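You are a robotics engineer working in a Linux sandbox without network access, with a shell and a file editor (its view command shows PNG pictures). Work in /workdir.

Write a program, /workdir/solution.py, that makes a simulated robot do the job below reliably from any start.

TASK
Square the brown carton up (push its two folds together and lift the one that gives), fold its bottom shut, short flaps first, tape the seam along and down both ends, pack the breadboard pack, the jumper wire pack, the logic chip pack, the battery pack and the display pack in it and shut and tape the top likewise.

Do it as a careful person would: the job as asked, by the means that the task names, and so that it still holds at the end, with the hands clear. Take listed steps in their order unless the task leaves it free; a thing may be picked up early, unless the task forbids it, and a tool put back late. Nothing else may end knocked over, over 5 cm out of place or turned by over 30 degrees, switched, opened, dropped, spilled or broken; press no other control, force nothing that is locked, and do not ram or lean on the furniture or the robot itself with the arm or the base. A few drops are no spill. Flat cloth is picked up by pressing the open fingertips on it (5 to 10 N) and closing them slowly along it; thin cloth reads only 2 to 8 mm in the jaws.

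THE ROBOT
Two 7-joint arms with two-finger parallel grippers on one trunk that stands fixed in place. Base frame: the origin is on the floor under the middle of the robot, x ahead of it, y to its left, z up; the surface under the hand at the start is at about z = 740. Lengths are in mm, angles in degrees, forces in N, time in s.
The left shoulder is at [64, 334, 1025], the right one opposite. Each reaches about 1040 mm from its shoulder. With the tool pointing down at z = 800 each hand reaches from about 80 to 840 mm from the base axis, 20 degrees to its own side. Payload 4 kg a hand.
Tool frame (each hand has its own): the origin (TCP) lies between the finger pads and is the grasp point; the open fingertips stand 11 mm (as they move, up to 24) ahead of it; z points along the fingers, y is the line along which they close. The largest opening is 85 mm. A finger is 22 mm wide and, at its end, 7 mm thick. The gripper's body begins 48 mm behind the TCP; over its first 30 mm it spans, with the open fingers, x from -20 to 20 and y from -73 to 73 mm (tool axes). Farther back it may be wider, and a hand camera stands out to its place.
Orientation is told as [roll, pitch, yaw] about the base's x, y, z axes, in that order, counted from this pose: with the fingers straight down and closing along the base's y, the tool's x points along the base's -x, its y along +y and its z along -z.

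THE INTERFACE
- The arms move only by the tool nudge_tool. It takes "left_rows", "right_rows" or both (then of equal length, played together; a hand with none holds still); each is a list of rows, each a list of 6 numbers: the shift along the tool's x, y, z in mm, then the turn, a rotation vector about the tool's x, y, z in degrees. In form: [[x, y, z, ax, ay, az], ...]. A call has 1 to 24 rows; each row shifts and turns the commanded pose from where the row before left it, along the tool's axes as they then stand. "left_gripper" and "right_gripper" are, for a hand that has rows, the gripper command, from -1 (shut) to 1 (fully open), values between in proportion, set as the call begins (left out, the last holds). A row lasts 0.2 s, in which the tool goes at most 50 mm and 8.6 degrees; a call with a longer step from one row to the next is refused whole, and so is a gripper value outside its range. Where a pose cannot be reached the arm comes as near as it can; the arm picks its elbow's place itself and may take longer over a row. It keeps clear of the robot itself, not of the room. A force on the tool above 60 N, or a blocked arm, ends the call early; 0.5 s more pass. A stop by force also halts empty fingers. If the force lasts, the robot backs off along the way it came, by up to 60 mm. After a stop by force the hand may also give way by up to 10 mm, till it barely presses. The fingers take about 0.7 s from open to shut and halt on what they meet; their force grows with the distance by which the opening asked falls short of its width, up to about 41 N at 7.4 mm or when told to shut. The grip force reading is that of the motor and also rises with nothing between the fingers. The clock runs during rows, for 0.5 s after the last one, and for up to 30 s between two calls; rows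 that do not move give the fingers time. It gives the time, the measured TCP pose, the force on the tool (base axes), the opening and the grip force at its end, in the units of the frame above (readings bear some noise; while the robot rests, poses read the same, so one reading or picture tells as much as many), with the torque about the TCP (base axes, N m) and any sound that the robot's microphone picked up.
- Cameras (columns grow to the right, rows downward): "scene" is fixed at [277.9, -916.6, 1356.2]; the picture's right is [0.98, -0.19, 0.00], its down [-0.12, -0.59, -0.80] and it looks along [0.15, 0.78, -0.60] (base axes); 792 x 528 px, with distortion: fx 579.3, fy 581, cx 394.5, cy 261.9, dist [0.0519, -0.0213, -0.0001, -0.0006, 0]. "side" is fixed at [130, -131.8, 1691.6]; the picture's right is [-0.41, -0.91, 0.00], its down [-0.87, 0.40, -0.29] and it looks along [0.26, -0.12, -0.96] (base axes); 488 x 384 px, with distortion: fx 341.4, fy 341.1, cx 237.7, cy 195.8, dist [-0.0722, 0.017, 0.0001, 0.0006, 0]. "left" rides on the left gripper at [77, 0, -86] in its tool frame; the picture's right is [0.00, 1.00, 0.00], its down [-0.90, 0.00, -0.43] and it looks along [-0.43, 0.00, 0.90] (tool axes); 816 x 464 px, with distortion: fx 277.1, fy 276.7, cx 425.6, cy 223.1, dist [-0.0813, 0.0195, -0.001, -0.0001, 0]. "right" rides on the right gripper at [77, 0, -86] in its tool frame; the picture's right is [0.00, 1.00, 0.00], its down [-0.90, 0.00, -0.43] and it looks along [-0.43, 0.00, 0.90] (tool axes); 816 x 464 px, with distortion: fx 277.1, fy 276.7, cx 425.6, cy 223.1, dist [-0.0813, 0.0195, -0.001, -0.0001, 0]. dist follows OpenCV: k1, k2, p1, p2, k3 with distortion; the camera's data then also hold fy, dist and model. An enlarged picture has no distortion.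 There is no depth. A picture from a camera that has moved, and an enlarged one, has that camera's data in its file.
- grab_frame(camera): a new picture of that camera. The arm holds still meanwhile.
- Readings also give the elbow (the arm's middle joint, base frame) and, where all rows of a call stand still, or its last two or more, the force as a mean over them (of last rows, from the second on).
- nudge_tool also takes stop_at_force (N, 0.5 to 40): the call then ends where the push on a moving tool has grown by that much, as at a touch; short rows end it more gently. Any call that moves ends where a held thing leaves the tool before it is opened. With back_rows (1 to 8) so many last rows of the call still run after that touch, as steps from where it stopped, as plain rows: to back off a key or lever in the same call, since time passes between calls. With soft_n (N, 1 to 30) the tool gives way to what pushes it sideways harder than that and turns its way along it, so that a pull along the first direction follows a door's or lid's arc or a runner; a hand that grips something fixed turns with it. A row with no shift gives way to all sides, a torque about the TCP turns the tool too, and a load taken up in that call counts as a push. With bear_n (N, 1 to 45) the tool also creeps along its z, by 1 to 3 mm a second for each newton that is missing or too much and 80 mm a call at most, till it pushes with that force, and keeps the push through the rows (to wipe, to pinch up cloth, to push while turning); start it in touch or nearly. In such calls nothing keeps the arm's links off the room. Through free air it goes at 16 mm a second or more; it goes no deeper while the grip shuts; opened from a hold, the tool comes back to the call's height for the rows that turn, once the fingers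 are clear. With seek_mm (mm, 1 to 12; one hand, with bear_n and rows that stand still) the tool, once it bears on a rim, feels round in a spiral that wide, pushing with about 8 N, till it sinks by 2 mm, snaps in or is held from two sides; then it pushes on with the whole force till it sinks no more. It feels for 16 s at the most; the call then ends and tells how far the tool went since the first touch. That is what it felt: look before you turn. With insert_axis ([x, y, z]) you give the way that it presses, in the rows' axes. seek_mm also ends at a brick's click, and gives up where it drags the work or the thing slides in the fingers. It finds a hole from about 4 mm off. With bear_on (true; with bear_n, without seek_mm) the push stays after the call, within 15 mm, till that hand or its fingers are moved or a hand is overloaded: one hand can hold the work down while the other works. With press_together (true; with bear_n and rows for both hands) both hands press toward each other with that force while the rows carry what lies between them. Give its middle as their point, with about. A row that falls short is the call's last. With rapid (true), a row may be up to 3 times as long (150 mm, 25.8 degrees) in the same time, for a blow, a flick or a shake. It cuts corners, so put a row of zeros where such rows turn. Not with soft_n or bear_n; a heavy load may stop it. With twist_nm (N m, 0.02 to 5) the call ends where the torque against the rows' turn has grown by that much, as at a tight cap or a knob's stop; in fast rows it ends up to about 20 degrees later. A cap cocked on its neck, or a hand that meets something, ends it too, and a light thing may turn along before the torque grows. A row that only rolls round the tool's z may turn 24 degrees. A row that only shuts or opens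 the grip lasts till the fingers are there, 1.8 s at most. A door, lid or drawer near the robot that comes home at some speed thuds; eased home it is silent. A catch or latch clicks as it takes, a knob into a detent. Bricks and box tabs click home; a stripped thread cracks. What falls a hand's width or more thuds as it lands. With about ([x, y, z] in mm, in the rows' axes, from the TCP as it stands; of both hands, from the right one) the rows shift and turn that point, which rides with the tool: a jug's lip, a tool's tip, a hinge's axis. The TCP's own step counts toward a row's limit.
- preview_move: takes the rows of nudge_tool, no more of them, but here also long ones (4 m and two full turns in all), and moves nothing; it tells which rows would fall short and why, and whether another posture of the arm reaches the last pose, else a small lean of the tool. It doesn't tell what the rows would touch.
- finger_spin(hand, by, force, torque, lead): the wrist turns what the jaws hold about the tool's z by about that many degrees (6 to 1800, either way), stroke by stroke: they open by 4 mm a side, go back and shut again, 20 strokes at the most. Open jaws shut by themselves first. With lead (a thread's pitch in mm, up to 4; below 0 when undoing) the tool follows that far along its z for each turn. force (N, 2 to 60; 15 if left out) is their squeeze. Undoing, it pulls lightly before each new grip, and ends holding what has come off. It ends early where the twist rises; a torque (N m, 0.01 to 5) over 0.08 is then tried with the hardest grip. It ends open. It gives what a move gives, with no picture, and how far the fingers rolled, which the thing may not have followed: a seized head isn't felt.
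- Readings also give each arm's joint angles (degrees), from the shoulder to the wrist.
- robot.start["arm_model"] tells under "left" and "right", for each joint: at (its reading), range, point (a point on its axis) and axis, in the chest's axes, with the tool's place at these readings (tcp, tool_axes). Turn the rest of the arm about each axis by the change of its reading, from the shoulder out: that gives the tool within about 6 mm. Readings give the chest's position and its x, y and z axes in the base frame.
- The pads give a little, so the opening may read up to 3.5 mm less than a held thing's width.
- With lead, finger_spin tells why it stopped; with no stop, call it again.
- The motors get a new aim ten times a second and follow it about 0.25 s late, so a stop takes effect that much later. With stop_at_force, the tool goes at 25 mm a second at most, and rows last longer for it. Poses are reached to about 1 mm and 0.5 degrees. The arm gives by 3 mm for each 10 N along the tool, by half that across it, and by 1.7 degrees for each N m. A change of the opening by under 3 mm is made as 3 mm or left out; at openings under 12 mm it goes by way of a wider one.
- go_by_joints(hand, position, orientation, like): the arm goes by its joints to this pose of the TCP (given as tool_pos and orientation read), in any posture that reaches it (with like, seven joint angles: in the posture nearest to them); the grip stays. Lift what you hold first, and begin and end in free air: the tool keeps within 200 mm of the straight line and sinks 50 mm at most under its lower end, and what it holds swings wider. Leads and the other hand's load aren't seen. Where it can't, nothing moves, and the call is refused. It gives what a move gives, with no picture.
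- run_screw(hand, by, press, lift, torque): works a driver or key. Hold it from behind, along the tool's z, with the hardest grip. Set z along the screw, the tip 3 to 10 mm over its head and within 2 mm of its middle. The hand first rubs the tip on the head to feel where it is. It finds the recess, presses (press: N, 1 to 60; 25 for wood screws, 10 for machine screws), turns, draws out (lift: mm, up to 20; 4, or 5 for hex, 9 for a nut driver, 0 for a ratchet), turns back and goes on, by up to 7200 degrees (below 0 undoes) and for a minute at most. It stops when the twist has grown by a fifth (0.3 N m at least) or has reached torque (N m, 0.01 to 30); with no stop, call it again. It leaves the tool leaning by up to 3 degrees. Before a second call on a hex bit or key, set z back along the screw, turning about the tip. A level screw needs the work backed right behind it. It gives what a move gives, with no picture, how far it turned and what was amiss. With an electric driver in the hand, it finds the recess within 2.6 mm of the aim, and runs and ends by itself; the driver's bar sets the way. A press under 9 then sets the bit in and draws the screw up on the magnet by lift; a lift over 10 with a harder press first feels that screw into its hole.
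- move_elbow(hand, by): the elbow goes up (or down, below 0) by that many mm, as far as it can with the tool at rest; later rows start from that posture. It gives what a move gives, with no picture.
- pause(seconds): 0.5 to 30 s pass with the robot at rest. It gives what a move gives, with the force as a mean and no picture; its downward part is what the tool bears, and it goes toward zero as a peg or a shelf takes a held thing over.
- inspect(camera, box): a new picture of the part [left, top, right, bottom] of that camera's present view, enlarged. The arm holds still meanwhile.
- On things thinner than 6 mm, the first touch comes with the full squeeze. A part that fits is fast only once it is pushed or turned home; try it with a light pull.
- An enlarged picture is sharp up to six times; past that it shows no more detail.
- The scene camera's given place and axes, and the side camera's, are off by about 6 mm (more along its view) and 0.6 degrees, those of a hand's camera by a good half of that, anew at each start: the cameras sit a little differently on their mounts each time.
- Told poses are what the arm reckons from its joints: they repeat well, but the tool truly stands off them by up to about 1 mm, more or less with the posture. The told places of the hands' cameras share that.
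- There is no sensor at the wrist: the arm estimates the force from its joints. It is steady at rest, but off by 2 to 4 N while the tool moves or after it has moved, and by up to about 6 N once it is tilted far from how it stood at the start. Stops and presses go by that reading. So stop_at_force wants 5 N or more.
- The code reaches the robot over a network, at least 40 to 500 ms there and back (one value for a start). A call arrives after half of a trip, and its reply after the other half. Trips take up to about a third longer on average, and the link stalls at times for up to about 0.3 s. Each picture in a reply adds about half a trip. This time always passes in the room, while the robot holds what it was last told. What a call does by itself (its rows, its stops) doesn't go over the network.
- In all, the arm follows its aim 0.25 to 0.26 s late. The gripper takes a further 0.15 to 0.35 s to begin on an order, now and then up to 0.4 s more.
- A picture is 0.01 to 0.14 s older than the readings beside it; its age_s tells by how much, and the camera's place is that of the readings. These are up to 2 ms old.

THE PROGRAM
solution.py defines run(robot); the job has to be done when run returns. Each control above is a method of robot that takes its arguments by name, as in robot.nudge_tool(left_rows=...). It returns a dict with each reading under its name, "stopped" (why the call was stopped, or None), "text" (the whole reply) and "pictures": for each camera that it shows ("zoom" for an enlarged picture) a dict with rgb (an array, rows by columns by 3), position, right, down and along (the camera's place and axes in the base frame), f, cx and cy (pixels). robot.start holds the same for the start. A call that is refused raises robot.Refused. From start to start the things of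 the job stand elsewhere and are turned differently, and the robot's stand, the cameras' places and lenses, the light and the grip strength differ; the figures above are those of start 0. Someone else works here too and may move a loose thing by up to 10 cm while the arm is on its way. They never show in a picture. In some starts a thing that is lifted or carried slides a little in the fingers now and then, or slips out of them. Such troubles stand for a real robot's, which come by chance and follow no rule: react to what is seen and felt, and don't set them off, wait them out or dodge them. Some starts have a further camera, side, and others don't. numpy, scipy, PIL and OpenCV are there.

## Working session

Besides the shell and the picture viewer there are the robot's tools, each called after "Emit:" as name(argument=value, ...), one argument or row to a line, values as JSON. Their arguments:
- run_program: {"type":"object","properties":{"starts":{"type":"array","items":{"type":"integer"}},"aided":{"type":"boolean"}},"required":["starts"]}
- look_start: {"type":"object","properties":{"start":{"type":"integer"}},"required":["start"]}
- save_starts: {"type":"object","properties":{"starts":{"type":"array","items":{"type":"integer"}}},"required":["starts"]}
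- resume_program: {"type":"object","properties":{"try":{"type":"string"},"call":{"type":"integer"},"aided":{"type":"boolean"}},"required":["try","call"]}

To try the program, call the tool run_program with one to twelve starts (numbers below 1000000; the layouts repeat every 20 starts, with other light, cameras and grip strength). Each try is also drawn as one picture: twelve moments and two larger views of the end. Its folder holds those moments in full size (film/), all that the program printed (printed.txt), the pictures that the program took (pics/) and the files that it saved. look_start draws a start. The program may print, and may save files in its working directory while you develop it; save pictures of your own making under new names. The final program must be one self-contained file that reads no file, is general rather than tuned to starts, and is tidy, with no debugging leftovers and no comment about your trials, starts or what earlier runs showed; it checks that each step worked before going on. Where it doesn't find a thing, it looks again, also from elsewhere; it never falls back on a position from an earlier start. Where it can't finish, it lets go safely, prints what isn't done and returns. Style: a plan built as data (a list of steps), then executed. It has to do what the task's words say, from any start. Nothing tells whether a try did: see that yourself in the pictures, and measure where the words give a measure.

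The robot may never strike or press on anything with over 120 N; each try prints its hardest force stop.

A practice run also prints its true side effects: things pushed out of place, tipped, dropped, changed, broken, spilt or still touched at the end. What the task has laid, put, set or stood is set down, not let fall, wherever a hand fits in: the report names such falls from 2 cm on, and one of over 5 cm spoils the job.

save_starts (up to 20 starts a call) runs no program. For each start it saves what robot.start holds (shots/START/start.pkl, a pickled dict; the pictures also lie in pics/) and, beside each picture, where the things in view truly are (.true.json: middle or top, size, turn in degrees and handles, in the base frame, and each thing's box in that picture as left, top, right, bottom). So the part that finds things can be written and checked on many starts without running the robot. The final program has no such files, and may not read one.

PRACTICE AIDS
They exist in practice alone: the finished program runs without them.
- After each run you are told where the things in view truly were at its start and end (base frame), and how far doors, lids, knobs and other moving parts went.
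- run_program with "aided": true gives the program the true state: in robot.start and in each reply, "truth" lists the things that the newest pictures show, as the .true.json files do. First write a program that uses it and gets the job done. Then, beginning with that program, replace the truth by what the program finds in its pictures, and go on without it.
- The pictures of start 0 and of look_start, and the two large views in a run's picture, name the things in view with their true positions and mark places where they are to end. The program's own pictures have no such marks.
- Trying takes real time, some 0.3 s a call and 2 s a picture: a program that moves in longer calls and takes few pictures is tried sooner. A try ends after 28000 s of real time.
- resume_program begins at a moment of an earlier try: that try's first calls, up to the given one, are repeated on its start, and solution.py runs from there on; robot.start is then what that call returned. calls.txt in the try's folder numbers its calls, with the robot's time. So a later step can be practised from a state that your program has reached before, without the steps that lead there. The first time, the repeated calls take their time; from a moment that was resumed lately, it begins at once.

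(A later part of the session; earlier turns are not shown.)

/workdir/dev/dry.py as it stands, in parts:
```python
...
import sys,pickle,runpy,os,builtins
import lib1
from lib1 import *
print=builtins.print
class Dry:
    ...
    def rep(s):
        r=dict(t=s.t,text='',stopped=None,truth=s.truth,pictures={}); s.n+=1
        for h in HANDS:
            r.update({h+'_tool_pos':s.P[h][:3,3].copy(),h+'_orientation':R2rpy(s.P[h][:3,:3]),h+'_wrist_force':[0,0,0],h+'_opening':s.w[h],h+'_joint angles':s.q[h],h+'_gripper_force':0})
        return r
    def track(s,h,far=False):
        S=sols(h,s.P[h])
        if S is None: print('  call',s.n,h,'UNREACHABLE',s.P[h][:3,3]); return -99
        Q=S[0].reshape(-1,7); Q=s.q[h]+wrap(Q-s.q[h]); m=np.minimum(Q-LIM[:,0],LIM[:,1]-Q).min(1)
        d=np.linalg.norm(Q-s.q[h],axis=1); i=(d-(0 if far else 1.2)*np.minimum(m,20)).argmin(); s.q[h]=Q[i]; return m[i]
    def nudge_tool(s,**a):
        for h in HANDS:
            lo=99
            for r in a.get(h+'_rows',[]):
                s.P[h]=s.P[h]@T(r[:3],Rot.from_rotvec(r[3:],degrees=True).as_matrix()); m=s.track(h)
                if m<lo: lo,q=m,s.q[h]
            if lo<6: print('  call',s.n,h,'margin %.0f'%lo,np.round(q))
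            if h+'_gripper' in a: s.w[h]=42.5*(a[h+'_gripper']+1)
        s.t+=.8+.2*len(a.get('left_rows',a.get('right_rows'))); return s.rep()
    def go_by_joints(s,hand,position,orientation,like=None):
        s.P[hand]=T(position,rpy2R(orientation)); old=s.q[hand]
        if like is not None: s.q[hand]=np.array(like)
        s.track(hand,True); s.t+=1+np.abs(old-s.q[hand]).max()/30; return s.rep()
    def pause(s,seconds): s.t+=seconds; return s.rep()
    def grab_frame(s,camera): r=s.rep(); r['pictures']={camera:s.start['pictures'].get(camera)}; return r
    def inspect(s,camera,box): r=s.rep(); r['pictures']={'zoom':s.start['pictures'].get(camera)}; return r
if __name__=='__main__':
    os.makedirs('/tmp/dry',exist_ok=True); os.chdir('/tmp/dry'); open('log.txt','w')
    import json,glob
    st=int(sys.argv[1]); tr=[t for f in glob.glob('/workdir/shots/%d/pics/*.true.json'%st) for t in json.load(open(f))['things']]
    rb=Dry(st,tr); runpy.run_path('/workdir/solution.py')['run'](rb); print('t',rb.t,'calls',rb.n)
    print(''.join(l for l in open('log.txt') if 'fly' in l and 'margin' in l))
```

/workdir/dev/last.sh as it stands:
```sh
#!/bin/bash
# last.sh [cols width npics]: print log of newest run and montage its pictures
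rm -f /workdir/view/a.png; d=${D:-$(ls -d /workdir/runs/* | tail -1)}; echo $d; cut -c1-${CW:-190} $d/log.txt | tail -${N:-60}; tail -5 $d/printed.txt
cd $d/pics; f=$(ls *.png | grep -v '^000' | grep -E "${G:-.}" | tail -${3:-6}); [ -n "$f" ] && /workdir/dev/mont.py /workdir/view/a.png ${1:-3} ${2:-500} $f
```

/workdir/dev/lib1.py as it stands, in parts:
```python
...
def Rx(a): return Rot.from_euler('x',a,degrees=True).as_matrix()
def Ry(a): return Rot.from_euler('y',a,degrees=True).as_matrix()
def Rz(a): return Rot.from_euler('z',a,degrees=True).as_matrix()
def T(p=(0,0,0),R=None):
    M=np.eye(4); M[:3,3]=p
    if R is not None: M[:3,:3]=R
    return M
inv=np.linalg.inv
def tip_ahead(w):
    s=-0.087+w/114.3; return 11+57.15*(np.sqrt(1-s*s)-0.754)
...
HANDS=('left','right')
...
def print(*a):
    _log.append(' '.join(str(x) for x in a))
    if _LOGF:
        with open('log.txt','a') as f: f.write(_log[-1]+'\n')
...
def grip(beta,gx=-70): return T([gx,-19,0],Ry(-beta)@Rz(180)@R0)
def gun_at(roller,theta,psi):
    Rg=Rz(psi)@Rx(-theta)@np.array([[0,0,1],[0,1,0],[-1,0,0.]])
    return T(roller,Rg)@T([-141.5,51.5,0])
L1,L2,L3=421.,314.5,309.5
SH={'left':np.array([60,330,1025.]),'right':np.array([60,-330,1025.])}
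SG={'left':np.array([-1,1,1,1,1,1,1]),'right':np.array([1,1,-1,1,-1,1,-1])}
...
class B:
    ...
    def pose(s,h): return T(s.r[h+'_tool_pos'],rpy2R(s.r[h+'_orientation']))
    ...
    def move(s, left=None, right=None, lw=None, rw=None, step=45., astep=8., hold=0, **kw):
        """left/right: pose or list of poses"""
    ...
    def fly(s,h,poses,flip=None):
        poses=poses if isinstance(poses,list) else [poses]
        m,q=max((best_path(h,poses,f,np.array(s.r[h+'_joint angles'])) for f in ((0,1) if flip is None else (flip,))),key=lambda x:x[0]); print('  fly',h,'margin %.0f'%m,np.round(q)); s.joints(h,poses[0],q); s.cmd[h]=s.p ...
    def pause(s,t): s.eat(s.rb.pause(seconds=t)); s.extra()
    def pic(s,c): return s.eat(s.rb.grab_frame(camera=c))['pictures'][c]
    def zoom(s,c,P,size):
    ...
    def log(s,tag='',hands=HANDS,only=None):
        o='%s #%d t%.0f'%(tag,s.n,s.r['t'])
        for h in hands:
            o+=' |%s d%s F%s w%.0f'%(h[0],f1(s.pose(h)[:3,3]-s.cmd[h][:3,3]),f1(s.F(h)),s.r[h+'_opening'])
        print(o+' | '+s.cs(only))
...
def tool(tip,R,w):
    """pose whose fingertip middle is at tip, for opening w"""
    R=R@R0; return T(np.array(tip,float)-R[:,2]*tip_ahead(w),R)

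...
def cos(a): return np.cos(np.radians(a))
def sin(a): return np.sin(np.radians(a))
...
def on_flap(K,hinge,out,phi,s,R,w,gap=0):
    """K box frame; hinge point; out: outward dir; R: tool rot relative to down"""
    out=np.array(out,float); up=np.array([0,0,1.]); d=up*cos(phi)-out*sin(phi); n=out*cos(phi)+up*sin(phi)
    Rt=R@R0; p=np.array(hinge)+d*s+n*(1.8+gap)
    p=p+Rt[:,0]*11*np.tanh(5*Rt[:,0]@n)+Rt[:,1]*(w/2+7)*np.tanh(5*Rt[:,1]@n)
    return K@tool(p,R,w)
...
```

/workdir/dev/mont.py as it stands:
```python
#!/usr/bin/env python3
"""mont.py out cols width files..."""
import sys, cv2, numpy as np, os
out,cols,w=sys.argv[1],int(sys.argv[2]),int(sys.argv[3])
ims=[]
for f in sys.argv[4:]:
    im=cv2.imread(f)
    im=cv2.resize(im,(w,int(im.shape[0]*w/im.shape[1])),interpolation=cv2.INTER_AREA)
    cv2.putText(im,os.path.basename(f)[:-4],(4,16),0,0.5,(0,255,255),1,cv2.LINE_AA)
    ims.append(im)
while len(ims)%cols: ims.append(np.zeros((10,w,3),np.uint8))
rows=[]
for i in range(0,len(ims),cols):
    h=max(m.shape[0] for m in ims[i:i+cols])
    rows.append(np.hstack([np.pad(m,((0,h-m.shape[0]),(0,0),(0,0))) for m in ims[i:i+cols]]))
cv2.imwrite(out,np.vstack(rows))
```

View /workdir/view/a.png

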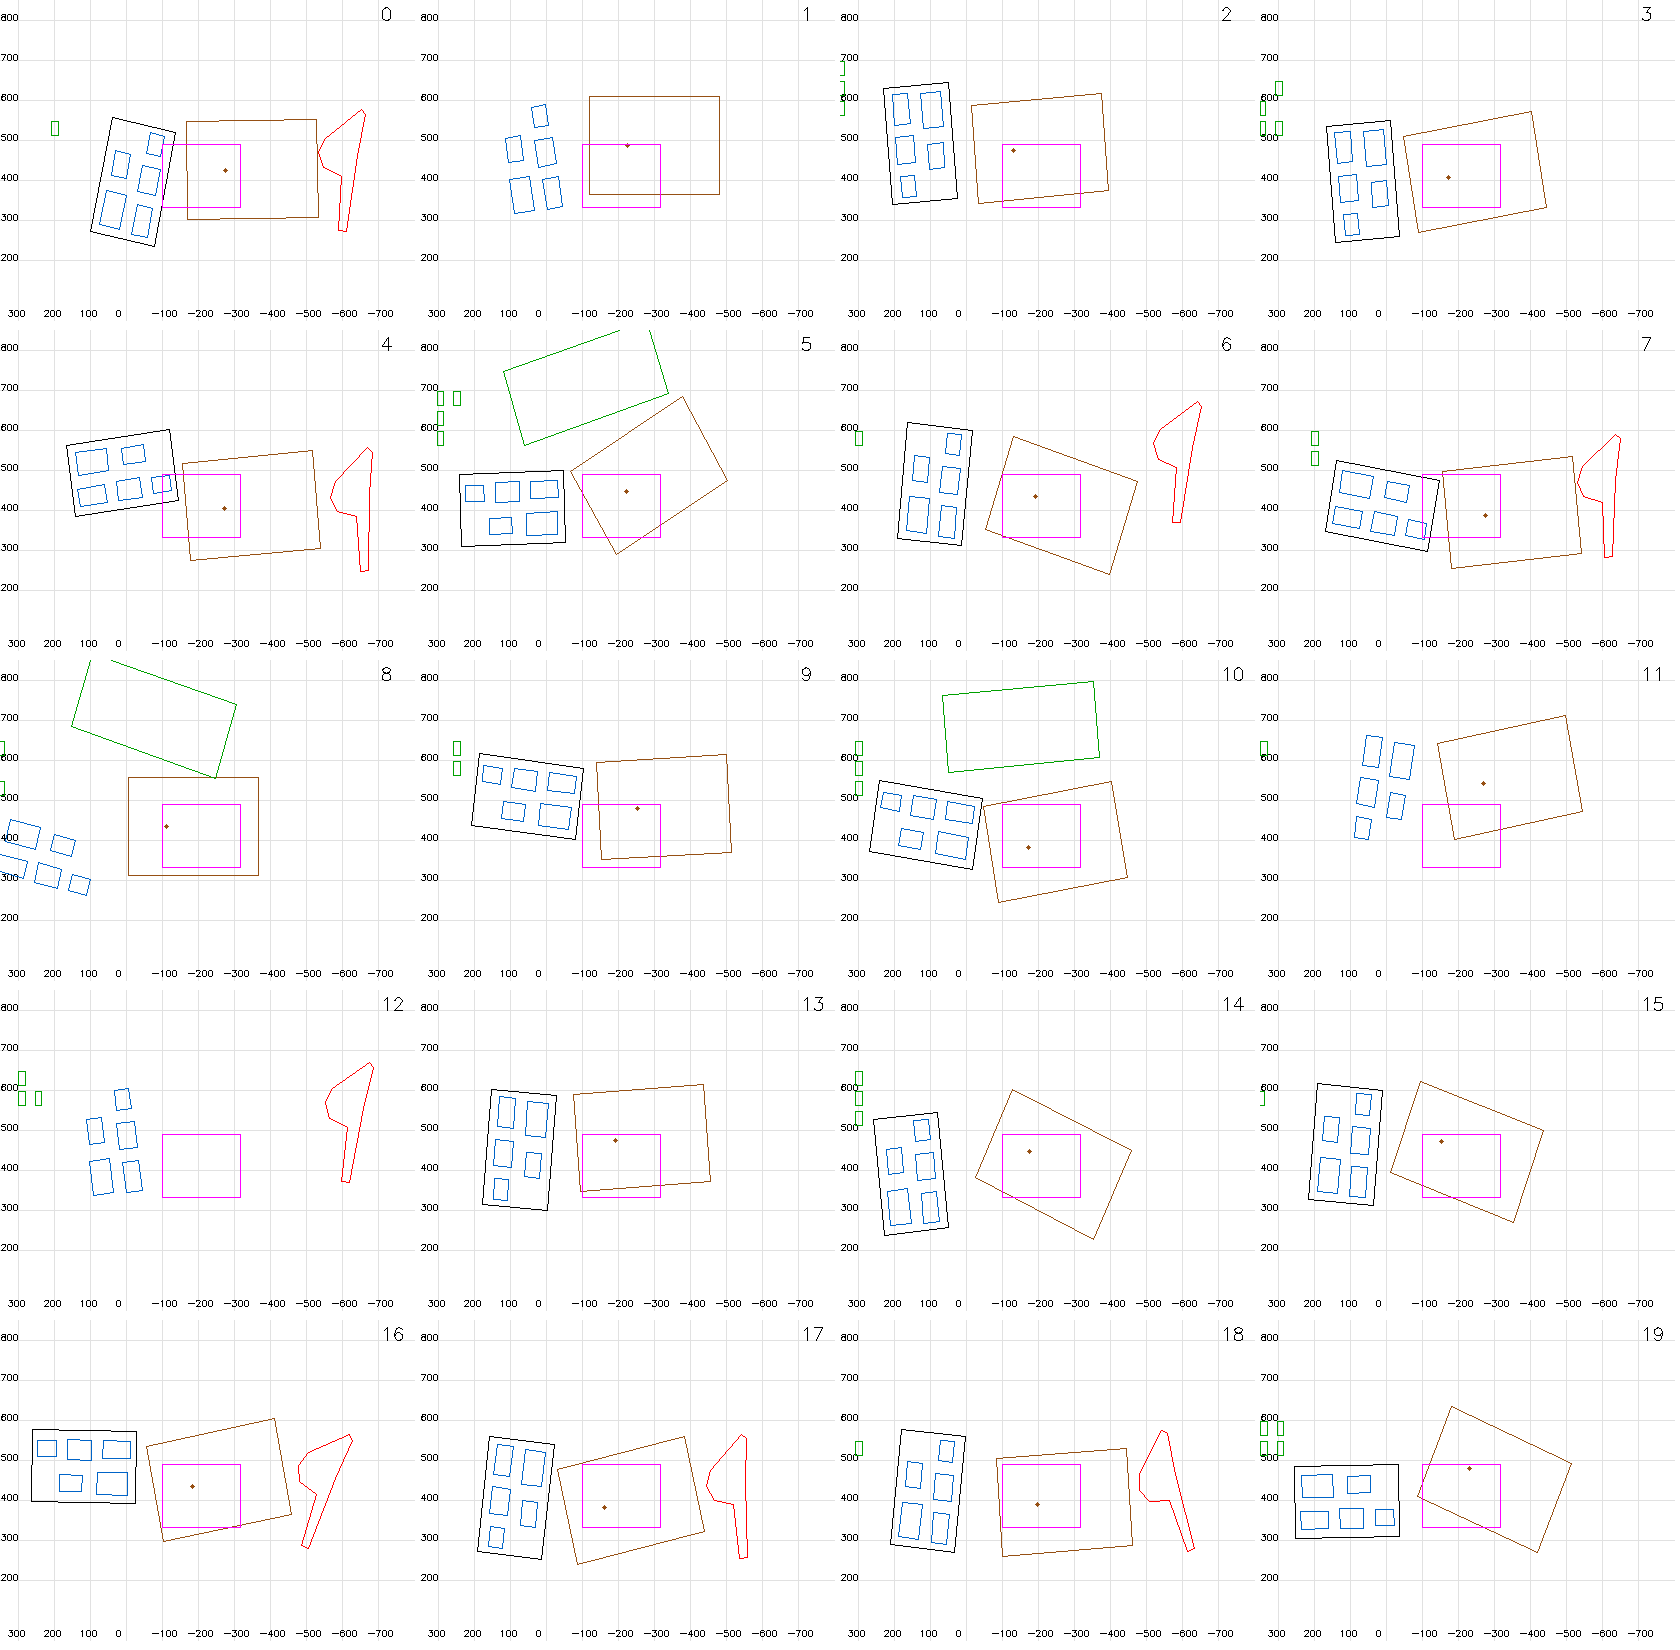

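```bash
cd /workdir; cat > dev/col.py <<'E'
"""sphere models"""
from lib1 import *
def hand(w):
    S=[]; a=tip_ahead(w)
    for s in (1,-1):
        for z in (a-5,a-15,a-25):
            for x in (-6,6): S.append((x,s*(w/2+4),z,5))
        o=63+(75-63)*w/85
        for t in (0,.33,.66,1):
            for x in (-10,10): S.append((x,s*((w/2+12)*(1-t)+(o-10)*t),-22-48*t,10))
    for z in (-75,-100,-130): S.append((0,0,z,38))
    for y in (-8,8):
        for z in (-98,-115): S.append((-44,y,z,13))
    S.append((84,0,-102,22)); S.append((55,0,-110,12))
    for y in (-25,25): S.append((60,y,-155,25))
    for z in (-170,-205,-240,-275,-309): S.append((0,0,z,47))
    return np.array(S,float)
def gun():
    S=[]
    for a in range(0,360,30):
        for z in (-14,14): S.append((37+40*cos(a),7+40*sin(a),z,15))
    for z in (-16,0,14): S.append((141.5,-51.5,z,12.5))
    for t in (.25,.5,.75): S.append((141.5-70*t,-51.5+25*t,-20,10))
    for x in range(-140,-30,20): S.append((x,-19,0,14))
    return np.array(S,float)
def put(S,P): return np.c_[S[:,:3]@P[:3,:3].T+P[:3,3],S[:,3]]
def limb(a,b,r,n=7): return np.array([list(a+(b-a)*t)+[r] for t in np.linspace(0,1,n)])
def gap(A,B):
    d=np.linalg.norm(A[:,None,:3]-B[None,:,:3],axis=2)-A[:,None,3]-B[None,:,3]; i,j=np.unravel_index(d.argmin(),d.shape); return d[i,j],A[i,:3],B[j,:3]
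def arm(h,P,q,w):
    sg=SG[h]; a,b=np.radians(q[0]*sg[0]),np.radians(q[1]*sg[1]); E=SH[h]+L1*np.array([np.cos(a)*np.sin(b),np.sin(a)*np.sin(b),np.cos(b)]); W=P[:3,3]-L3*P[:3,2]
    return np.vstack([put(hand(w),P),limb(W,E,48),limb(E,SH[h],52)])
E
python3 - <<'E'
s=open('/workdir/dev/dry.py').read()
s=s.replace("import lib1\n","import lib1,col\n")
old=s[s.index("    def nudge_tool"):s.index("    def go_by_joints")]
new='''    def nudge_tool(s,**a):
        lo={h:(99,0) for h in HANDS}; near=(99,)
        for h in HANDS:
            if h+'_gripper' in a: s.w[h]=42.5*(a[h+'_gripper']+1)
        n=len(a.get('left_rows',a.get('right_rows')))
        for k in range(n):
            for h in HANDS:
                if h+'_rows' not in a: continue
                r=a[h+'_rows'][k]
                s.P[h]=s.P[h]@T(r[:3],Rot.from_rotvec(r[3:],degrees=True).as_matrix()); m=s.track(h)
                if m<lo[h][0]: lo[h]=m,s.q[h]
            A={h:col.arm(h,s.P[h],s.q[h],s.w[h]) for h in HANDS}
            if s.held is not None: A['right']=np.vstack([A['right'],col.put(col.gun(),s.P['right']@inv(s.held))])
            g=col.gap(A['left'],A['right'])
            if g[0]<near[0]: near=g
        for h in HANDS:
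            if lo[h][0]<6: print('  call',s.n+1,h,'margin %.0f'%lo[h][0],np.round(lo[h][1]))
        if near[0]<25: print('  call',s.n+1,'gap %.0f'%near[0],near[1],near[2])
        s.t+=.8+.2*n; return s.rep()
'''
s=s.replace(old,new).replace("s.n=0\n","s.n=0; s.held=None\n")
s=s.replace("h+'_gripper_force':0}","h+'_gripper_force':0,h+'_moment':[0,0,0]}")
s=s.replace("rb=Dry(st,tr);","rb=Dry(st,tr)\n    if len(sys.argv)>2: exec(sys.argv[2])\n   ")
open('/workdir/dev/dry.py','w').write(s)
E
cat dev/e12.py; cat runs/016_start17/log.txt | cut -c1-170 | tail -12
cat > dev/e19.py <<'E'
def main(b):
    b.pic('scene'); S=T([441.3,-228.5,908.8],Rz(1)); only=('lbf','rbf','fbf','bbf'); mid=S[:3,3]+[0,0,20]
    b.move(left=T([0,30,130])@b.cmd['left'],right=T([0,-30,130])@b.cmd['right'],lw=60,rw=85)
    def A(dz,dx=0): return S@tool([58+dx,0,-5.8+dz],Ry(-3)@Rz(180),85)
    def N(phi,gap=0):
        lean=np.interp(phi,[30,80],[22,35]); R=Ry(-lean); e=np.array([-76.5+75*sin(phi)-1.8*cos(phi),-20,-1.8+75*cos(phi)+1.8*sin(phi)])
        slope=min(lean,90-phi); heel=e-16*np.array([cos(slope),0,sin(slope)])
        return S@tool(heel+11*R[:,0]+[0,0,gap],R,60)
    def Fa(phi,gap=0,s=52): return on_flap(S,[76.5,-62,-1.8],[1,0,0],phi,s,Rx(12)@Ry(8)@Rz(180),14,gap)
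    def heel(p,yaw,lean,w):
        R=Rz(yaw)@Ry(-lean); return S@tool(np.array(p)+11*R[:,0],R,w)
    def H(phi,gap=0): return heel([-50*(1-sin(phi)),-15,50*cos(phi)+gap],-35,43,85)
    def An(gap): return heel([-58,-15,gap],0,35,85)
    b.fly('left',[N(0,60),N(0),N(90),H(50,30),H(90)],flip=0); b.move(left=N(0,10))
    b.fly('right',[A(130,-10),A(0),Fa(0,20),Fa(90)],flip=0)
    b.move(right=[A(45,-3),A(30)]); b.move(right=A(0),step=12); b.log('bridge',only=only)
    b.move(left=N(0,-5),step=8); b.move(left=[N(a,-6) for a in (10,20)],step=6); b.log('n20',only=only)
    b.move(left=[N(35,-4),N(50,-3),N(65,-2),N(80,-1)],step=8); b.log('n80',only=only)
    b.move(right=[A(60,-3),A(110,0)],rw=14); b.move(left=N(90,-6),step=8); b.log('n90',only=only)
    b.move(right=[T([0,0,45])@Fa(0,18),Fa(0,18),Fa(0,3)])
    b.move(right=[Fa(a) for a in (0,10,20,35,50,62)],step=8); b.log('f62',only=only)
    b.move(left=[N(80),N(70),N(60),N(50)],right=[Fa(68),Fa(75),Fa(82),Fa(90,-5)],step=12); b.log('swap',only=only)
    b.move(left=[N(45,30),H(50,45)],step=25,lw=85); b.move(right=Fa(90,-5)); b.log('re',only=only); b.zoom('scene',mid,500)
    b.move(left=[H(50,5),H(60),H(75),H(90,-8)],step=12); b.log('hold',only=only); b.zoom('scene',mid,500)
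    b.move(right=[Fa(90,10),T([0,-60,150])@Fa(90)],step=30); b.move(left=H(90,-8)); b.log('held',only=only)
    G=T([404,-518,769],Rz(5)); gx=-115; nose=np.array([153.5,0,-28])
    def P(p,be,up=0): return T([0,0,up])@G@T(nose)@T(R=Ry(p))@T(-nose)@grip(be,gx)
    b.move(rw=50); b.move(right=[P(0,5,300),P(0,5,70)]); b.pic('right'); b.move(right=P(0,5),step=20); b.move(rw=21,hold=6); b.log('grip',['right']); print(b.r['right_gripper_force'],b.r['right_joint angles'])
    for t in (.33,.66,1):
        b.move(right=[P(53*k,5+95*k) for k in np.linspace(t-.33,t,4)[1:]],step=20,astep=4); b.log('pivot',['right']); print(b.r['right_moment'],b.r['right_joint angles']); b.zoom('scene',[450,-520,850],500); b.gun()
    b.move(rw=0,hold=4)
    b.move(right=[P(70,100,10),P(90,100,40)],step=30); b.log('up',['right']); b.pic('right'); b.pic('scene'); b.gun(); print(b.r['right_moment'],b.r['right_joint angles'],b.pose('right')@inv(grip(100,gx)))
    g=grip(100,gx); b.rb.held=g
    def U(u,z,th,x=0): return S@gun_at([x,u,z],th,0)@g
    b.move(right=[U(-280,40,0,0),U(-180,40,0,80),U(60,40,0,80),U(160,40,5,40),U(150,-55,5)]); b.log('start',only=only); b.zoom('scene',mid,600); b.pic('right'); print(b.r['right_joint angles'])
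E
cat dev/lib1.py dev/e19.py > solution.py; ./py dev/dry.py 17; tail -3 /tmp/dry/log.txt
```

```text
def main(b):
    b.pic('scene'); K=T([442.5,-230,861]); w=10; only=('lbf','rbf','lw','fbf','bbf','ftf','btf')
    b.move(left=[T([0,40,0])@b.cmd['left'],T([0,60,200])@b.cmd['left']],right=[T([0,-40,0])@b.cmd['right'],T([0,-60,200])@b.cmd['right']],lw=w,rw=w)
    def P(h,phi,gap=0,s=55): k=SIDE[h]; return on_flap(K,[0,107*k,42],[0,k,0],phi,s,Rx(-12*k)@Rz(-90*k),w,gap)
    for h in HANDS: b.fly(h,[T([0,0,100])@P(h,0,25),P(h,0),P(h,90),P(h,135)])
    def go(phis,gap=0): b.move(left=[P('left',a,gap) for a in phis],right=[P('right',a,gap) for a in phis],step=20)
    go([0],20); b.log('at',only=only)
    for top,t in ((45,0),(90,0),(90,15),(115,0),(130,0),(130,10)):
        go(list(np.arange(top,-1,-15.)[::-1])); b.log('bent%d'%top,only=only)
        if t: b.pause(t)
        if top==130 and t: b.zoom('scene',K[:3,3]+[0,0,60],600)
        go(list(np.arange(top,-1,-15.)),5); b.log('   rest',(),only=only)
    b.pause(20); b.log('later',(),only=only); b.zoom('scene',K[:3,3]+[0,0,60],600); b.pic('side')
   rest #7 t146 | C(366,-229,861) y-90 t90 lbf=18 lw=90 rbf=18
bent90 #8 t149 |l d(0.5,0.6,1.2) F(0.2,2.2,2.8) w10 |r d(-0.5,0.4,2.1) F(2.1,-1.7,1.9) w10 | C(366,-229,861) y-90 t90 lbf=88 lw=90 rbf=87
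   rest #9 t151 | C(365,-229,861) y-90 t90 lbf=44 lw=90 rbf=44
bent90 #10 t153 |l d(0.2,1.0,1.3) F(0.8,2.8,2.9) w10 |r d(-0.9,0.0,1.6) F(1.7,-0.7,3.3) w10 | C(365,-227,861) y-90 t90 lbf=88 lw=89 rbf=88
   rest #12 t171 | C(365,-226,861) y-90 t90 lbf=52 lw=89 rbf=52
bent115 #13 t174 |l d(-0.3,-0.2,1.7) F(1.1,-1.5,3.6) w10 |r d(-1.0,0.7,1.9) F(1.8,-0.2,4.4) w10 | C(365,-227,861) y-89 t90 lbf=111 lw=89 rbf=113
   rest #14 t177 | C(365,-227,861) y-89 t90 lbf=58 lw=89 rbf=58
bent130 #15 t179 |l d(-1.0,-0.5,1.5) F(1.2,-3.9,2.5) w10 |r d(-1.1,1.0,1.6) F(1.2,1.8,2.2) w10 | C(364,-226,861) y-89 t90 lbf=126 lw=88 rbf=130
   rest #16 t182 | C(365,-226,861) y-89 t90 lbf=66 lw=88 rbf=67
bent130 #17 t185 |l d(-0.3,-0.6,1.4) F(2.2,-3.8,2.7) w10 |r d(-1.0,1.2,1.6) F(0.6,2.1,1.7) w10 | C(365,-227,861) y-89 t90 lbf=127 lw=88 rbf=129
   rest #21 t200 | C(364,-227,861) y-89 t90 lbf=76 lw=88 rbf=77
later #22 t221 | C(364,-227,861) y-89 t90 lbf=76 lw=88 rbf=77
  call 6 gap -18 [ 235.6 -252.1 1295. ] [ 192.7 -297.9 1348.2]
  call 7 gap -29 [ 235.6 -252.1 1295. ] [ 204.9 -294.9 1342.6]
  call 8 gap -24 [ 235.6 -252.1 1287.5] [ 204.9 -294.9 1342.6]
  call 9 gap -19 [ 239.9 -252.  1279.4] [ 175.9 -301.9 1279.1]
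  call 10 gap -5 [ 264.9 -251.6 1271.9] [ 316.8 -267.9 1345.1]
  call 11 gap 22 [ 400.6 -241.2 1045.6] [ 447.4 -236.4 1056.5]
  call 13 gap 9 [ 244.6 -251.9 1178.4] [ 178.4 -335.8 1199. ]
  call 14 gap 14 [ 244.6 -251.9 1178.4] [ 170.9 -335.7 1203.8]
  call 15 gap 18 [ 400.6 -297.6 1009.7] [ 434.1 -299.  1033.8]
  call 16 gap 7 [ 404.3 -303.7 1030.6] [ 434.1 -299.  1033.8]
  call 17 gap 21 [ 393.5 -284.9 1024.4] [ 434.1 -299.  1033.8]
  call 19 gap 23 [ 411.3 -287.3  991.2] [ 474.5 -300.1 1003.8]
  call 21 gap 24 [ 423.  -287.1  916.1] [ 455.2 -291.8  925.3]
  call 38 gap 20 [ 466.1 -194.3  939.3] [ 504.9 -207.4  948.8]
t 62.081840437343395 calls 40
  fly left margin 24 [ 73.  44.   0.  42.  21.  87. 106.]
  fly right margin 22 [ 14.  17.   0.  87.   1.  73. -13.]

  TXT 
start #38 t62 |l d(0.0,-0.0,-0.0) F(0.0,0.0,0.0) w85 |r d(0.0,0.0,0.0) F(0.0,0.0,0.0) w0 | C(382,-163,742) y-77 t0
[ 77.6  27.8  55.5  70.8 -13.9  85.4 -25.2]
```

```bash
cd /workdir; sed -i 's/b.move(right=\[U(-280,40,0,0),U(-180,40,0,80),U(60,40,0,80),U(160,40,5,40),U(150,-55,5)\])/b.move(right=[U(-280,40,0,0),U(-180,40,0,95),U(60,40,0,95),U(160,40,5,40),U(150,-55,5)])/; s/b.rb.held=g/b.held(g)/' dev/e19.py; python3 - <<'E'
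s=open('/workdir/dev/lib1.py').read()
s=s.replace("    def pause(s,t):","    def held(s,g):\n        if type(s.rb).__name__=='Dry': s.rb.held=g\n    def pause(s,t):")
open('/workdir/dev/lib1.py','w').write(s)
E
cat dev/lib1.py dev/e19.py > solution.py
```

```text
(no output)
```

Emit:
resume_program(
  try="016_start17",
  call=79,
  aided=true,
)

```text
start 17: the program ran to its end; ended at 285 s after 41 calls; force stops 0; side effects: parcel back bottom is still touched; parcel front bottom is still touched; tape gun is still touched; picture: runs/028_start17/film.png
truly, at the start (base frame, mm): brown carton middle [382.0, -163.0, 742.0], turned -77.0 degrees; breadboard pack middle [479.0, 35.0, 753.0], turned 83.0 degrees; brown carton inside top [344.0, -172.0, 818.0], turned -77.0 degrees; jumper wire pack middle [499.0, 118.0, 758.0], turned 83.0 degrees; logic chip pack middle [365.0, 47.0, 756.0], turned 83.0 degrees; battery pack middle [397.0, 128.0, 757.0], turned 83.0 degrees; display pack middle [306.0, 138.0, 755.0], turned 83.0 degrees; brown carton back wall middle [417.0, -309.0, 751.0], turned to 178.0 degrees (shut 90.0, open 0.0); brown carton back top flap middle [498.0, -289.0, 751.0], turned to 0.0 degrees (shut 90.0, open 0.0); brown carton back bottom flap middle [335.0, -328.0, 751.0], turned to 0.0 degrees (shut 90.0, open 0.0); red tape gun middle [405.0, -512.0, 769.0], turned 7.0 degrees; brown carton front top flap middle [464.0, -144.0, 742.0], turned to 0.0 degrees (shut 90.0, open 0.0); black goods tray middle [405.0, 84.0, 746.0], turned 83.0 degrees; brown carton left wall middle [375.0, -134.0, 748.0], turned to 2.0 degrees (shut 90.0, open 0.0); brown carton left top flap middle [453.0, -115.0, 748.0], turned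 to 0.0 degrees (shut 90.0, open 0.0); brown carton front bottom flap middle [301.0, -182.0, 742.0], turned to 0.0 degrees (shut 90.0, open 0.0)
truly, at the end (base frame, mm): brown carton middle [343.0, -222.0, 861.0], turned -93.0 degrees; breadboard pack middle [484.0, 16.0, 753.0], turned 83.0 degrees; brown carton inside top [419.0, -226.0, 901.0], turned -93.0 degrees; jumper wire pack middle [504.0, 99.0, 758.0], turned 83.0 degrees; logic chip pack middle [374.0, 10.0, 756.0], turned 83.0 degrees; battery pack middle [402.0, 109.0, 757.0], turned 83.0 degrees; display pack middle [312.0, 120.0, 755.0], turned 83.0 degrees; brown carton back bottom flap middle [458.0, -222.0, 907.0], turned to 90.0 degrees (shut 90.0, open 0.0); brown carton right bottom flap middle [414.0, -292.0, 903.0], turned to 89.7 degrees (shut 90.0, open 0.0); brown carton front bottom flap middle [381.0, -224.0, 909.0], turned to 86.6 degrees (shut 90.0, open 0.0); brown carton back wall middle [496.0, -224.0, 861.0], turned to 87.6 degrees (shut 90.0, open 0.0); brown carton left bottom flap middle [425.0, -155.0, 903.0], turned to 89.7 degrees (shut 90.0, open 0.0); brown carton right wall middle [414.0, -330.0, 861.0], turned to 92.4 degrees (shut 90.0, open 0.0); brown carton left wall middle [425.0, -117.0, 861.0], turned to 92.4 degrees (shut 90.0, open 0.0); brown carton back top flap middle [498.0, -224.0, 778.0], turned to -1.6 degrees (shut 90.0, open 0.0); red tape gun middle [444.0, -19.0, 967.0], turned -41.0 degrees
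truly, parts that move: brown carton back wall turns from 90 (shut) to 0 (open) degrees: 178 at the start, 87.6 to 178 on the way, 87.6 at the end; brown carton back top flap turns from 90 (shut) to 0 (open) degrees: 0 at the start, -3.4 to 2.7 on the way, -1.6 at the end; brown carton back bottom flap turns from 90 (shut) to 0 (open) degrees: 0 at the start, 0 to 90 on the way, 90 at the end; brown carton front top flap turns from 90 (shut) to 0 (open) degrees: 0 at the start, -0.8 to 5.2 on the way, 5.2 at the end; brown carton left wall turns from 90 (shut) to 0 (open) degrees: 2 at the start, 2 to 92.4 on the way, 92.4 at the end; brown carton left top flap turns from 90 (shut) to 0 (open) degrees: 0 at the start, 0 to 0 on the way, -0 at the end; brown carton front bottom flap turns from 90 (shut) to 0 (open) degrees: 0 at the start, 0 to 90.3 on the way, 86.6 at the end; brown carton left bottom flap turns from 90 (shut) to 0 (open) degrees: 77.1 at the start, 77.1 to 91.4 on the way, 89.7 at the end
```

```bash
cd /workdir; G='zoom|right' dev/last.sh 3 600 9
```

```text
/workdir/runs/028_start17
  fly left margin 20 [ 73.  44.   0.  42.  21.  87. 106.]
  fly right margin 24 [ 14.  17.   0.  87.   1.  73. -13.]
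bridge #7 t223 |l d(0.4,-0.0,0.5) F(0.1,1.4,0.4) w60 |r d(0.6,-0.0,0.8) F(1.6,0.8,2.0) w85 | C(364,-228,861) y-89 t90 lbf=91 rbf=91
n20 #9 t227 |l d(-0.9,-0.1,7.0) F(-3.4,1.6,9.5) w61 |r d(0.5,0.2,0.9) F(2.5,1.3,1.7) w85 | C(368,-228,861) y-89 t90 fbf=16 lbf=91 rbf=91
  TXT the left forearm leant on something, up to 9 N
n80 #10 t230 |l d(0.3,-1.1,4.0) F(0.4,0.7,6.1) w61 |r d(0.2,0.3,0.7) F(0.3,1.1,1.6) w85 | C(368,-227,861) y-89 t90 fbf=75 lbf=91 rbf=91
n90 #12 t233 |l d(0.5,-1.0,4.3) F(-0.1,0.4,5.6) w61 |r d(0.8,0.2,0.2) F(2.1,2.0,0.7) w14 | C(368,-227,861) y-89 t90 fbf=90 lbf=90 rbf=90
f62 #14 t238 |l d(-1.3,-1.4,4.4) F(-2.8,1.2,4.6) w61 |r d(2.7,-0.9,5.1) F(4.8,-1.4,8.8) w14 | C(355,-225,861) y-92 t90 bbf=45 fbf=90 lbf=90 rbf=90
swap #15 t241 |l d(0.0,-0.2,-0.1) F(-0.4,0.2,0.4) w60 |r d(2.4,-1.9,5.1) F(4.2,-1.9,9.5) w15 | C(345,-223,861) y-92 t90 bbf=84 fbf=56 lbf=90 rbf=89
re #17 t246 |l d(0.3,-0.4,0.0) F(0.0,1.0,-2.0) w85 |r d(1.8,-1.8,4.5) F(3.2,-1.8,9.0) w15 | C(345,-223,861) y-93 t90 bbf=84 fbf=52 lbf=90 rbf=89
hold #20 t250 |l d(3.3,-0.6,7.0) F(2.9,1.0,8.3) w86 |r d(0.1,-0.6,2.7) F(0.7,0.1,4.5) w15 | C(343,-223,861) y-93 t90 bbf=90 fbf=87 lbf=90 rbf=90
held #23 t254 |l d(2.4,-0.9,6.9) F(3.1,1.1,8.7) w86 |r d(0.3,0.0,-0.3) F(1.6,0.7,1.1) w14 | C(342,-223,861) y-93 t90 bbf=90 fbf=87 lbf=90 rbf=90
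grip #28 t264 |r d(0.7,-0.1,0.0) F(1.9,0.4,0.8) w22 | C(343,-223,861) y-93 t90 bbf=90 btf=-2 bw=88 fbf=87 lbf=90 lw=92 rbf=90 rw=92
2.2 [-51.6, 32.2, -5.9, 133.7, -3.7, 11.0, 55.4]
pivot #29 t266 |r d(0.9,-0.2,0.7) F(1.9,0.4,-1.5) w28 | C(343,-223,861) y-93 t90 bbf=90 btf=-2 bw=88 fbf=87 lbf=90 lw=92 rbf=90 rw=92
[-0.2, 0.55, 0.23] [-81.8, 22.0, -33.0, 134.6, -12.4, 16.5, 68.7]
      gun ([422.0, -519.0, 804.0], 5.0, 15, [[334.0, -544.0, 829.0]]) []
pivot #31 t269 |r d(0.6,-0.5,0.3) F(1.7,1.9,-1.0) w23 | C(343,-223,861) y-93 t90 bbf=90 btf=-2 bw=88 fbf=87 lbf=90 lw=92 rbf=90 rw=92
[-0.42, 0.76, 0.0] [-107.9, 21.3, -59.3, 132.8, -27.2, 19.8, 82.8]
      gun ([455.0, -518.0, 839.0], 4.0, 32, [[378.0, -541.0, 889.0]]) []
pivot #33 t272 |r d(1.1,-0.8,0.7) F(-0.1,0.5,-1.9) w23 | C(343,-223,861) y-93 t90 bbf=90 btf=-2 bw=88 fbf=87 lbf=90 lw=92 rbf=90 rw=92
[-0.3, 0.38, -0.01] [-115.3, 30.6, -76.1, 131.6, -35.2, 11.9, 87.4]
      gun ([501.0, -514.0, 867.0], 4.0, 49, [[442.0, -535.0, 938.0]]) []
up #36 t278 |r d(0.6,-1.1,-0.6) F(0.6,-0.8,-4.9) w22 | C(343,-222,861) y-93 t90 bbf=90 btf=-2 bw=88 fbf=87 lbf=90 lw=92 rbf=90 rw=92
      gun ([594.0, -503.0, 916.0], 4.0, 84, [[585.0, -521.0, 1009.0]]) []
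[-0.17, 0.32, 0.13] [-34.4, 30.2, -20.5, 68.3, 6.2, 73.9, 21.0] [[   0.    -0.1    1.   585.8]
 [   0.     1.     0.1 -502.4]
 [  -1.     0.     0.   934. ]
 [   0.     0.     0.     1. ]]
start #39 t284 |l d(2.5,-1.5,6.8) F(2.5,1.7,7.5) w86 |r d(-0.0,-0.2,0.0) F(1.3,0.6,-4.0) w22 | C(343,-222,861) y-93 t90 bbf=90 fbf=87 lbf=90 rbf=90
[27.6, 23.1, -28.7, 70.3, 21.6, 87.0, -53.2]
```

View /workdir/view/a.png

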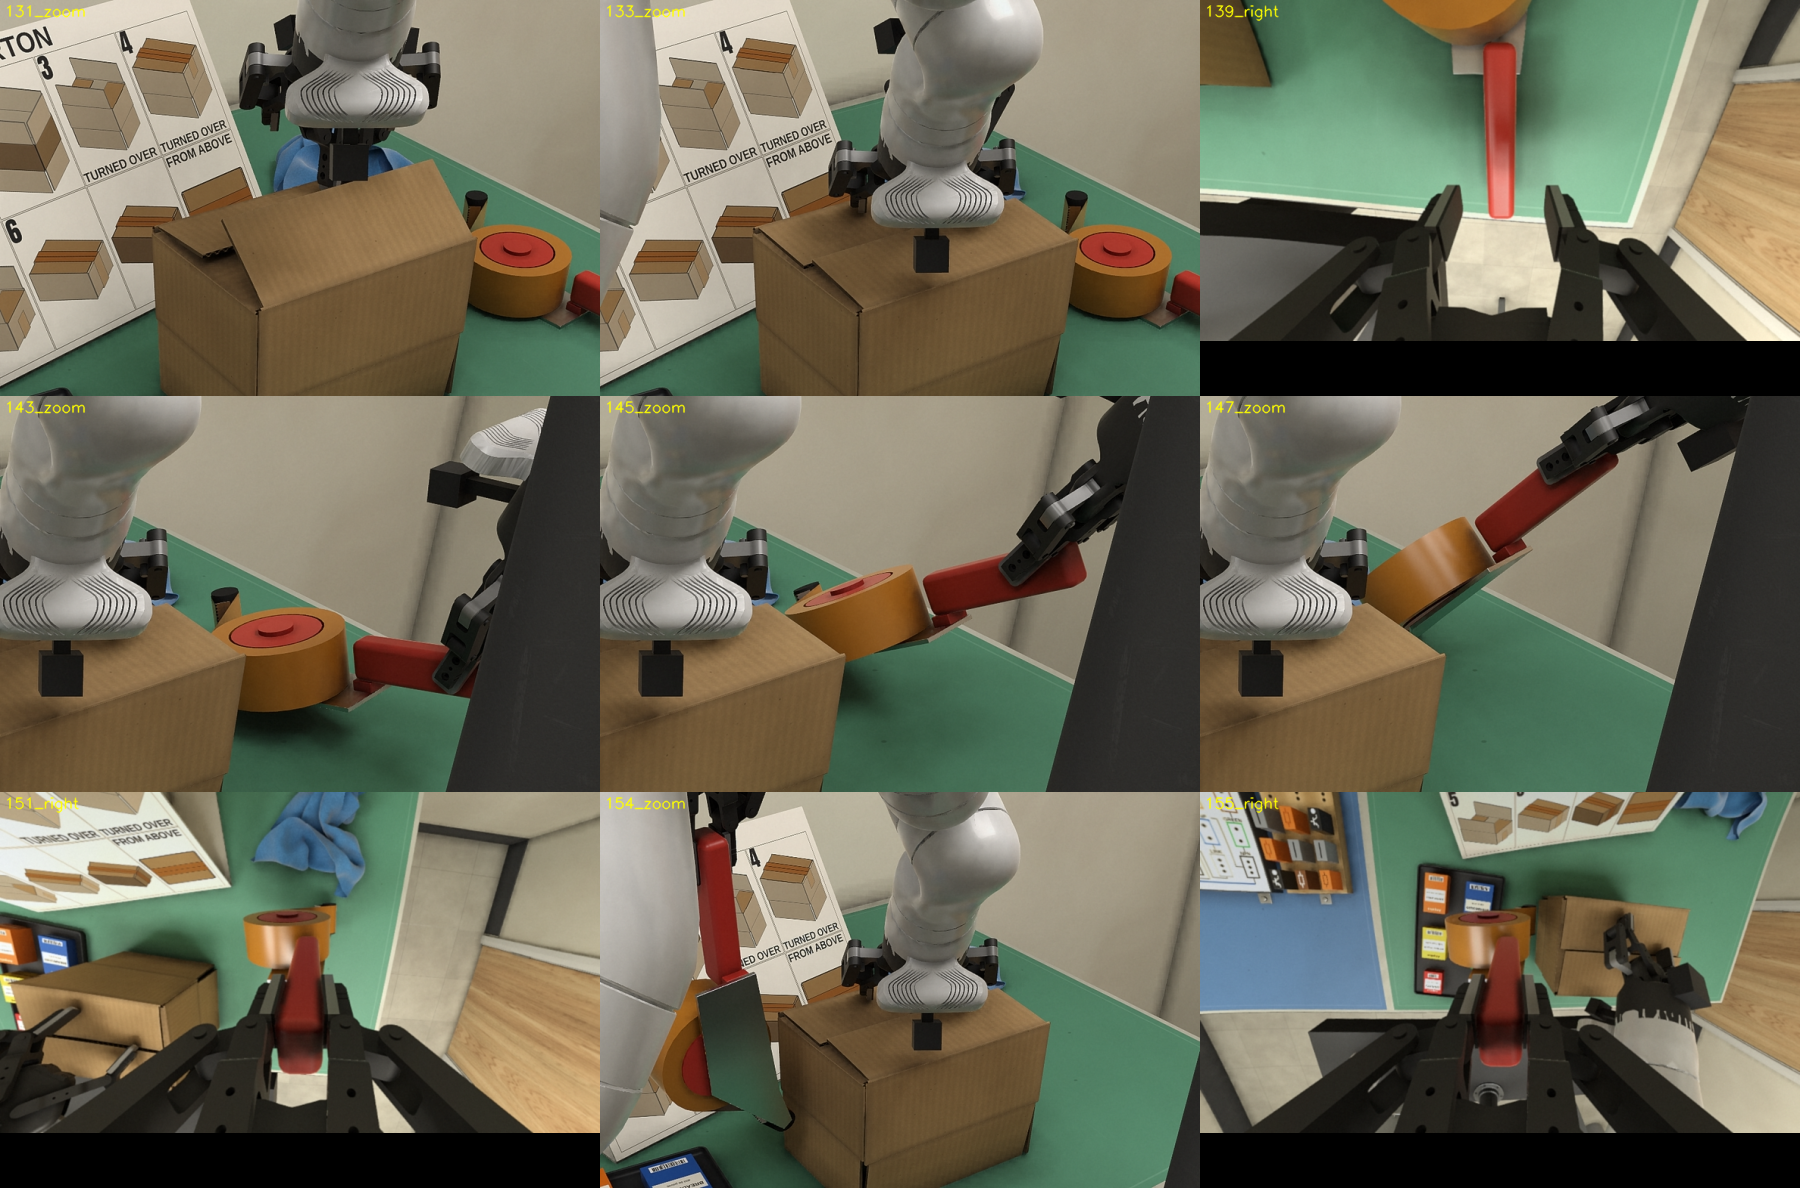

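```bash
cd /workdir; tail -6 runs/028_start17/calls.txt; cat > dev/e20.py <<'E'
def main(b):
    b.pic('scene'); S=T([419.5,-225.5,908.8],Rz(-3)); only=('fbf','bbf','ftf','lw'); mid=S[:3,3]+[0,0,20]
    G=T([404,-518,769],Rz(5)); gx=-115; nose=np.array([153.5,0,-28])
    Hh=T([0,0,40])@G@T(nose)@T(R=Ry(90))@T(-nose)@grip(100,gx)
    g=inv(T([594,-503,916],Rz(5)@Ry(84)))@T([.6,-1.1,-.6])@Hh; print(np.round(g,2)); b.held(g)
    def U(u,z,th,x=0): return S@gun_at([x,u,z],th,0)@g
    def heel(p,yaw,lean,w):
        R=Rz(yaw)@Ry(-lean); return S@tool(np.array(p)+11*R[:,0],R,w)
    def H(phi,gap=0): return heel([-50*(1-sin(phi)),-25,50*cos(phi)+gap],-35,43,85)
    def An(gap): return heel([-58,-25,gap],-10,30,85)
    b.move(left=[T([0,0,3])@b.cmd['left'],H(90,2),H(90,-12)],right=U(150,-55,5),step=10); b.log('hold',only=only)
    b.move(right=U(110,-55,5),step=8); b.log('wall',only=only); b.zoom('scene',mid,500)
    b.move(right=U(110,-10,5),step=10); b.log('up',only=only)
    b.move(right=[U(110,2,5),U(106,6,5),U(100,7,5),U(70,7,5)],step=5); b.log('corner',only=only); b.pic('right')
    b.move(left=[H(90,12),An(12)],step=15); b.move(left=An(-12),right=U(70,7,5),step=10); b.log('anchor',only=only); b.zoom('scene',mid,500)
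    b.move(right=[U(0,7,-15),U(-95,7,-42)],step=10); b.log('end',only=only); print(b.r['right_joint angles']); b.zoom('scene',mid,500)
    b.move(right=[U(-106,6,-44),U(-112,2,-46),U(-113,-10,-52),U(-113,-55,-52)],step=6); b.log('down',only=only); print(b.r['right_joint angles'],b.r['right_moment']); b.zoom('scene',mid,500); b.pic('right')
    b.move(right=U(-122,-55,-30),step=6,astep=3); b.log('tilt',only=only)
    b.move(right=U(-150,-55,-30),step=10); b.log('off',only=only); b.zoom('scene',mid,500)
    b.move(right=U(-170,-55,0),step=10); b.log('off',only=only)
    b.move(right=U(-260,20,0),step=15); b.log('off',only=only); b.pic('right')
    b.move(left=[An(15),T([0,200,100])@An(15)]); b.log('free',only=only); b.zoom('scene',mid,500); b.pic('side'); b.gun()
    b.move(right=U(-300,60,-10)); b.pic('right')
E
cat dev/lib1.py dev/e20.py > solution.py; ./py dev/dry.py 17 | tail -12
```

```text
115 277.5 s nudge_tool
116 278.0 s grab_frame
117 278.6 s grab_frame
118 283.9 s nudge_tool
119 284.4 s inspect
120 285.0 s grab_frame
  call 13 right margin -118 [ -53.   62. -142.   82.   48.  116.  293.]
  call 13 gap -1 [ 230.2 -217.4 1150. ] [ 232.9 -315.1 1144.2]
  call 14 right margin -146 [ -76.   73. -133.   74.   38.  112.  321.]
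  call 14 gap 21 [ 361.7 -295.5  909.6] [ 399.7 -296.8  911.1]
  call 16 right margin -158 [ -82.   86. -126.   75.   39.  110.  333.]
  call 19 right margin -157 [ -81.   85. -127.   76.   39.  110.  332.]
  call 20 right margin -144 [ -74.   72. -134.   80.   46.  115.  319.]
  call 22 right margin -141 [ -72.   71. -135.   82.   47.  116.  316.]
  call 23 right margin -133 [ -51.   56. -142.   71.   63.  141.  308.]
  call 28 right margin -161 [ -62.   52. -137.   49.   66.  140.  336.]
t 56.2 calls 29
```

Emit:
resume_program(
  try="028_start17",
  call=118,
  aided=true,
)

```text
start 17: the program ran to its end; ended at 339 s after 29 calls; force stops 0; side effects: none; picture: runs/029_start17/film.png
truly, at the start (base frame, mm): brown carton middle [382.0, -163.0, 742.0], turned -77.0 degrees; breadboard pack middle [479.0, 35.0, 753.0], turned 83.0 degrees; brown carton inside top [344.0, -172.0, 818.0], turned -77.0 degrees; jumper wire pack middle [499.0, 118.0, 758.0], turned 83.0 degrees; logic chip pack middle [365.0, 47.0, 756.0], turned 83.0 degrees; battery pack middle [397.0, 128.0, 757.0], turned 83.0 degrees; display pack middle [306.0, 138.0, 755.0], turned 83.0 degrees; brown carton back wall middle [417.0, -309.0, 751.0], turned to 178.0 degrees (shut 90.0, open 0.0); brown carton back top flap middle [498.0, -289.0, 751.0], turned to 0.0 degrees (shut 90.0, open 0.0); brown carton back bottom flap middle [335.0, -328.0, 751.0], turned to 0.0 degrees (shut 90.0, open 0.0); red tape gun middle [405.0, -512.0, 769.0], turned 7.0 degrees; brown carton front top flap middle [464.0, -144.0, 742.0], turned to 0.0 degrees (shut 90.0, open 0.0); black goods tray middle [405.0, 84.0, 746.0], turned 83.0 degrees; brown carton left wall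 middle [375.0, -134.0, 748.0], turned to 2.0 degrees (shut 90.0, open 0.0); brown carton left top flap middle [453.0, -115.0, 748.0], turned to 0.0 degrees (shut 90.0, open 0.0); brown carton front bottom flap middle [301.0, -182.0, 742.0], turned to 0.0 degrees (shut 90.0, open 0.0)
truly, at the end (base frame, mm): brown carton middle [324.0, -212.0, 861.0], turned -94.0 degrees; breadboard pack middle [484.0, 16.0, 753.0], turned 83.0 degrees; brown carton inside top [400.0, -217.0, 901.0], turned -94.0 degrees; jumper wire pack middle [504.0, 99.0, 758.0], turned 83.0 degrees; logic chip pack middle [374.0, 10.0, 756.0], turned 83.0 degrees; battery pack middle [402.0, 109.0, 757.0], turned 83.0 degrees; display pack middle [312.0, 120.0, 755.0], turned 83.0 degrees; brown carton left bottom flap middle [407.0, -145.0, 903.0], turned to 89.9 degrees (shut 90.0, open 0.0); brown carton left wall middle [408.0, -107.0, 861.0], turned to 92.4 degrees (shut 90.0, open 0.0); brown carton front bottom flap middle [362.0, -215.0, 907.0], turned to 90.2 degrees (shut 90.0, open 0.0); brown carton back bottom flap middle [439.0, -213.0, 907.0], turned to 90.2 degrees (shut 90.0, open 0.0); brown carton back wall middle [477.0, -216.0, 861.0], turned to 87.6 degrees (shut 90.0, open 0.0); brown carton right bottom flap middle [394.0, -282.0, 903.0], turned to 89.9 degrees (shut 90.0, open 0.0); brown carton left top flap middle [408.0, -107.0, 782.0], turned to -0.0 degrees (shut 90.0, open 0.0); brown carton front top flap middle [325.0, -212.0, 778.0], turned to 1.9 degrees (shut 90.0, open 0.0); black goods tray middle [410.0, 65.0, 746.0], turned 83.0 degrees
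truly, parts that move: brown carton back wall turns from 90 (shut) to 0 (open) degrees: 178 at the start, 87.5 to 178 on the way, 87.6 at the end; brown carton back top flap turns from 90 (shut) to 0 (open) degrees: 0 at the start, -3.4 to 2.7 on the way, -1 at the end; brown carton back bottom flap turns from 90 (shut) to 0 (open) degrees: 0 at the start, 0 to 90.4 on the way, 90.2 at the end; brown carton front top flap turns from 90 (shut) to 0 (open) degrees: 0 at the start, -0.8 to 5.2 on the way, 1.9 at the end; brown carton left wall turns from 90 (shut) to 0 (open) degrees: 2 at the start, 2 to 92.5 on the way, 92.4 at the end; brown carton left top flap turns from 90 (shut) to 0 (open) degrees: 0 at the start, 0 to 0 on the way, -0 at the end; brown carton front bottom flap turns from 90 (shut) to 0 (open) degrees: 0 at the start, 0 to 90.3 on the way, 90.2 at the end; brown carton left bottom flap turns from 90 (shut) to 0 (open) degrees: 77.1 at the start, 77.1 to 91.4 on the way, 89.9 at the end
```

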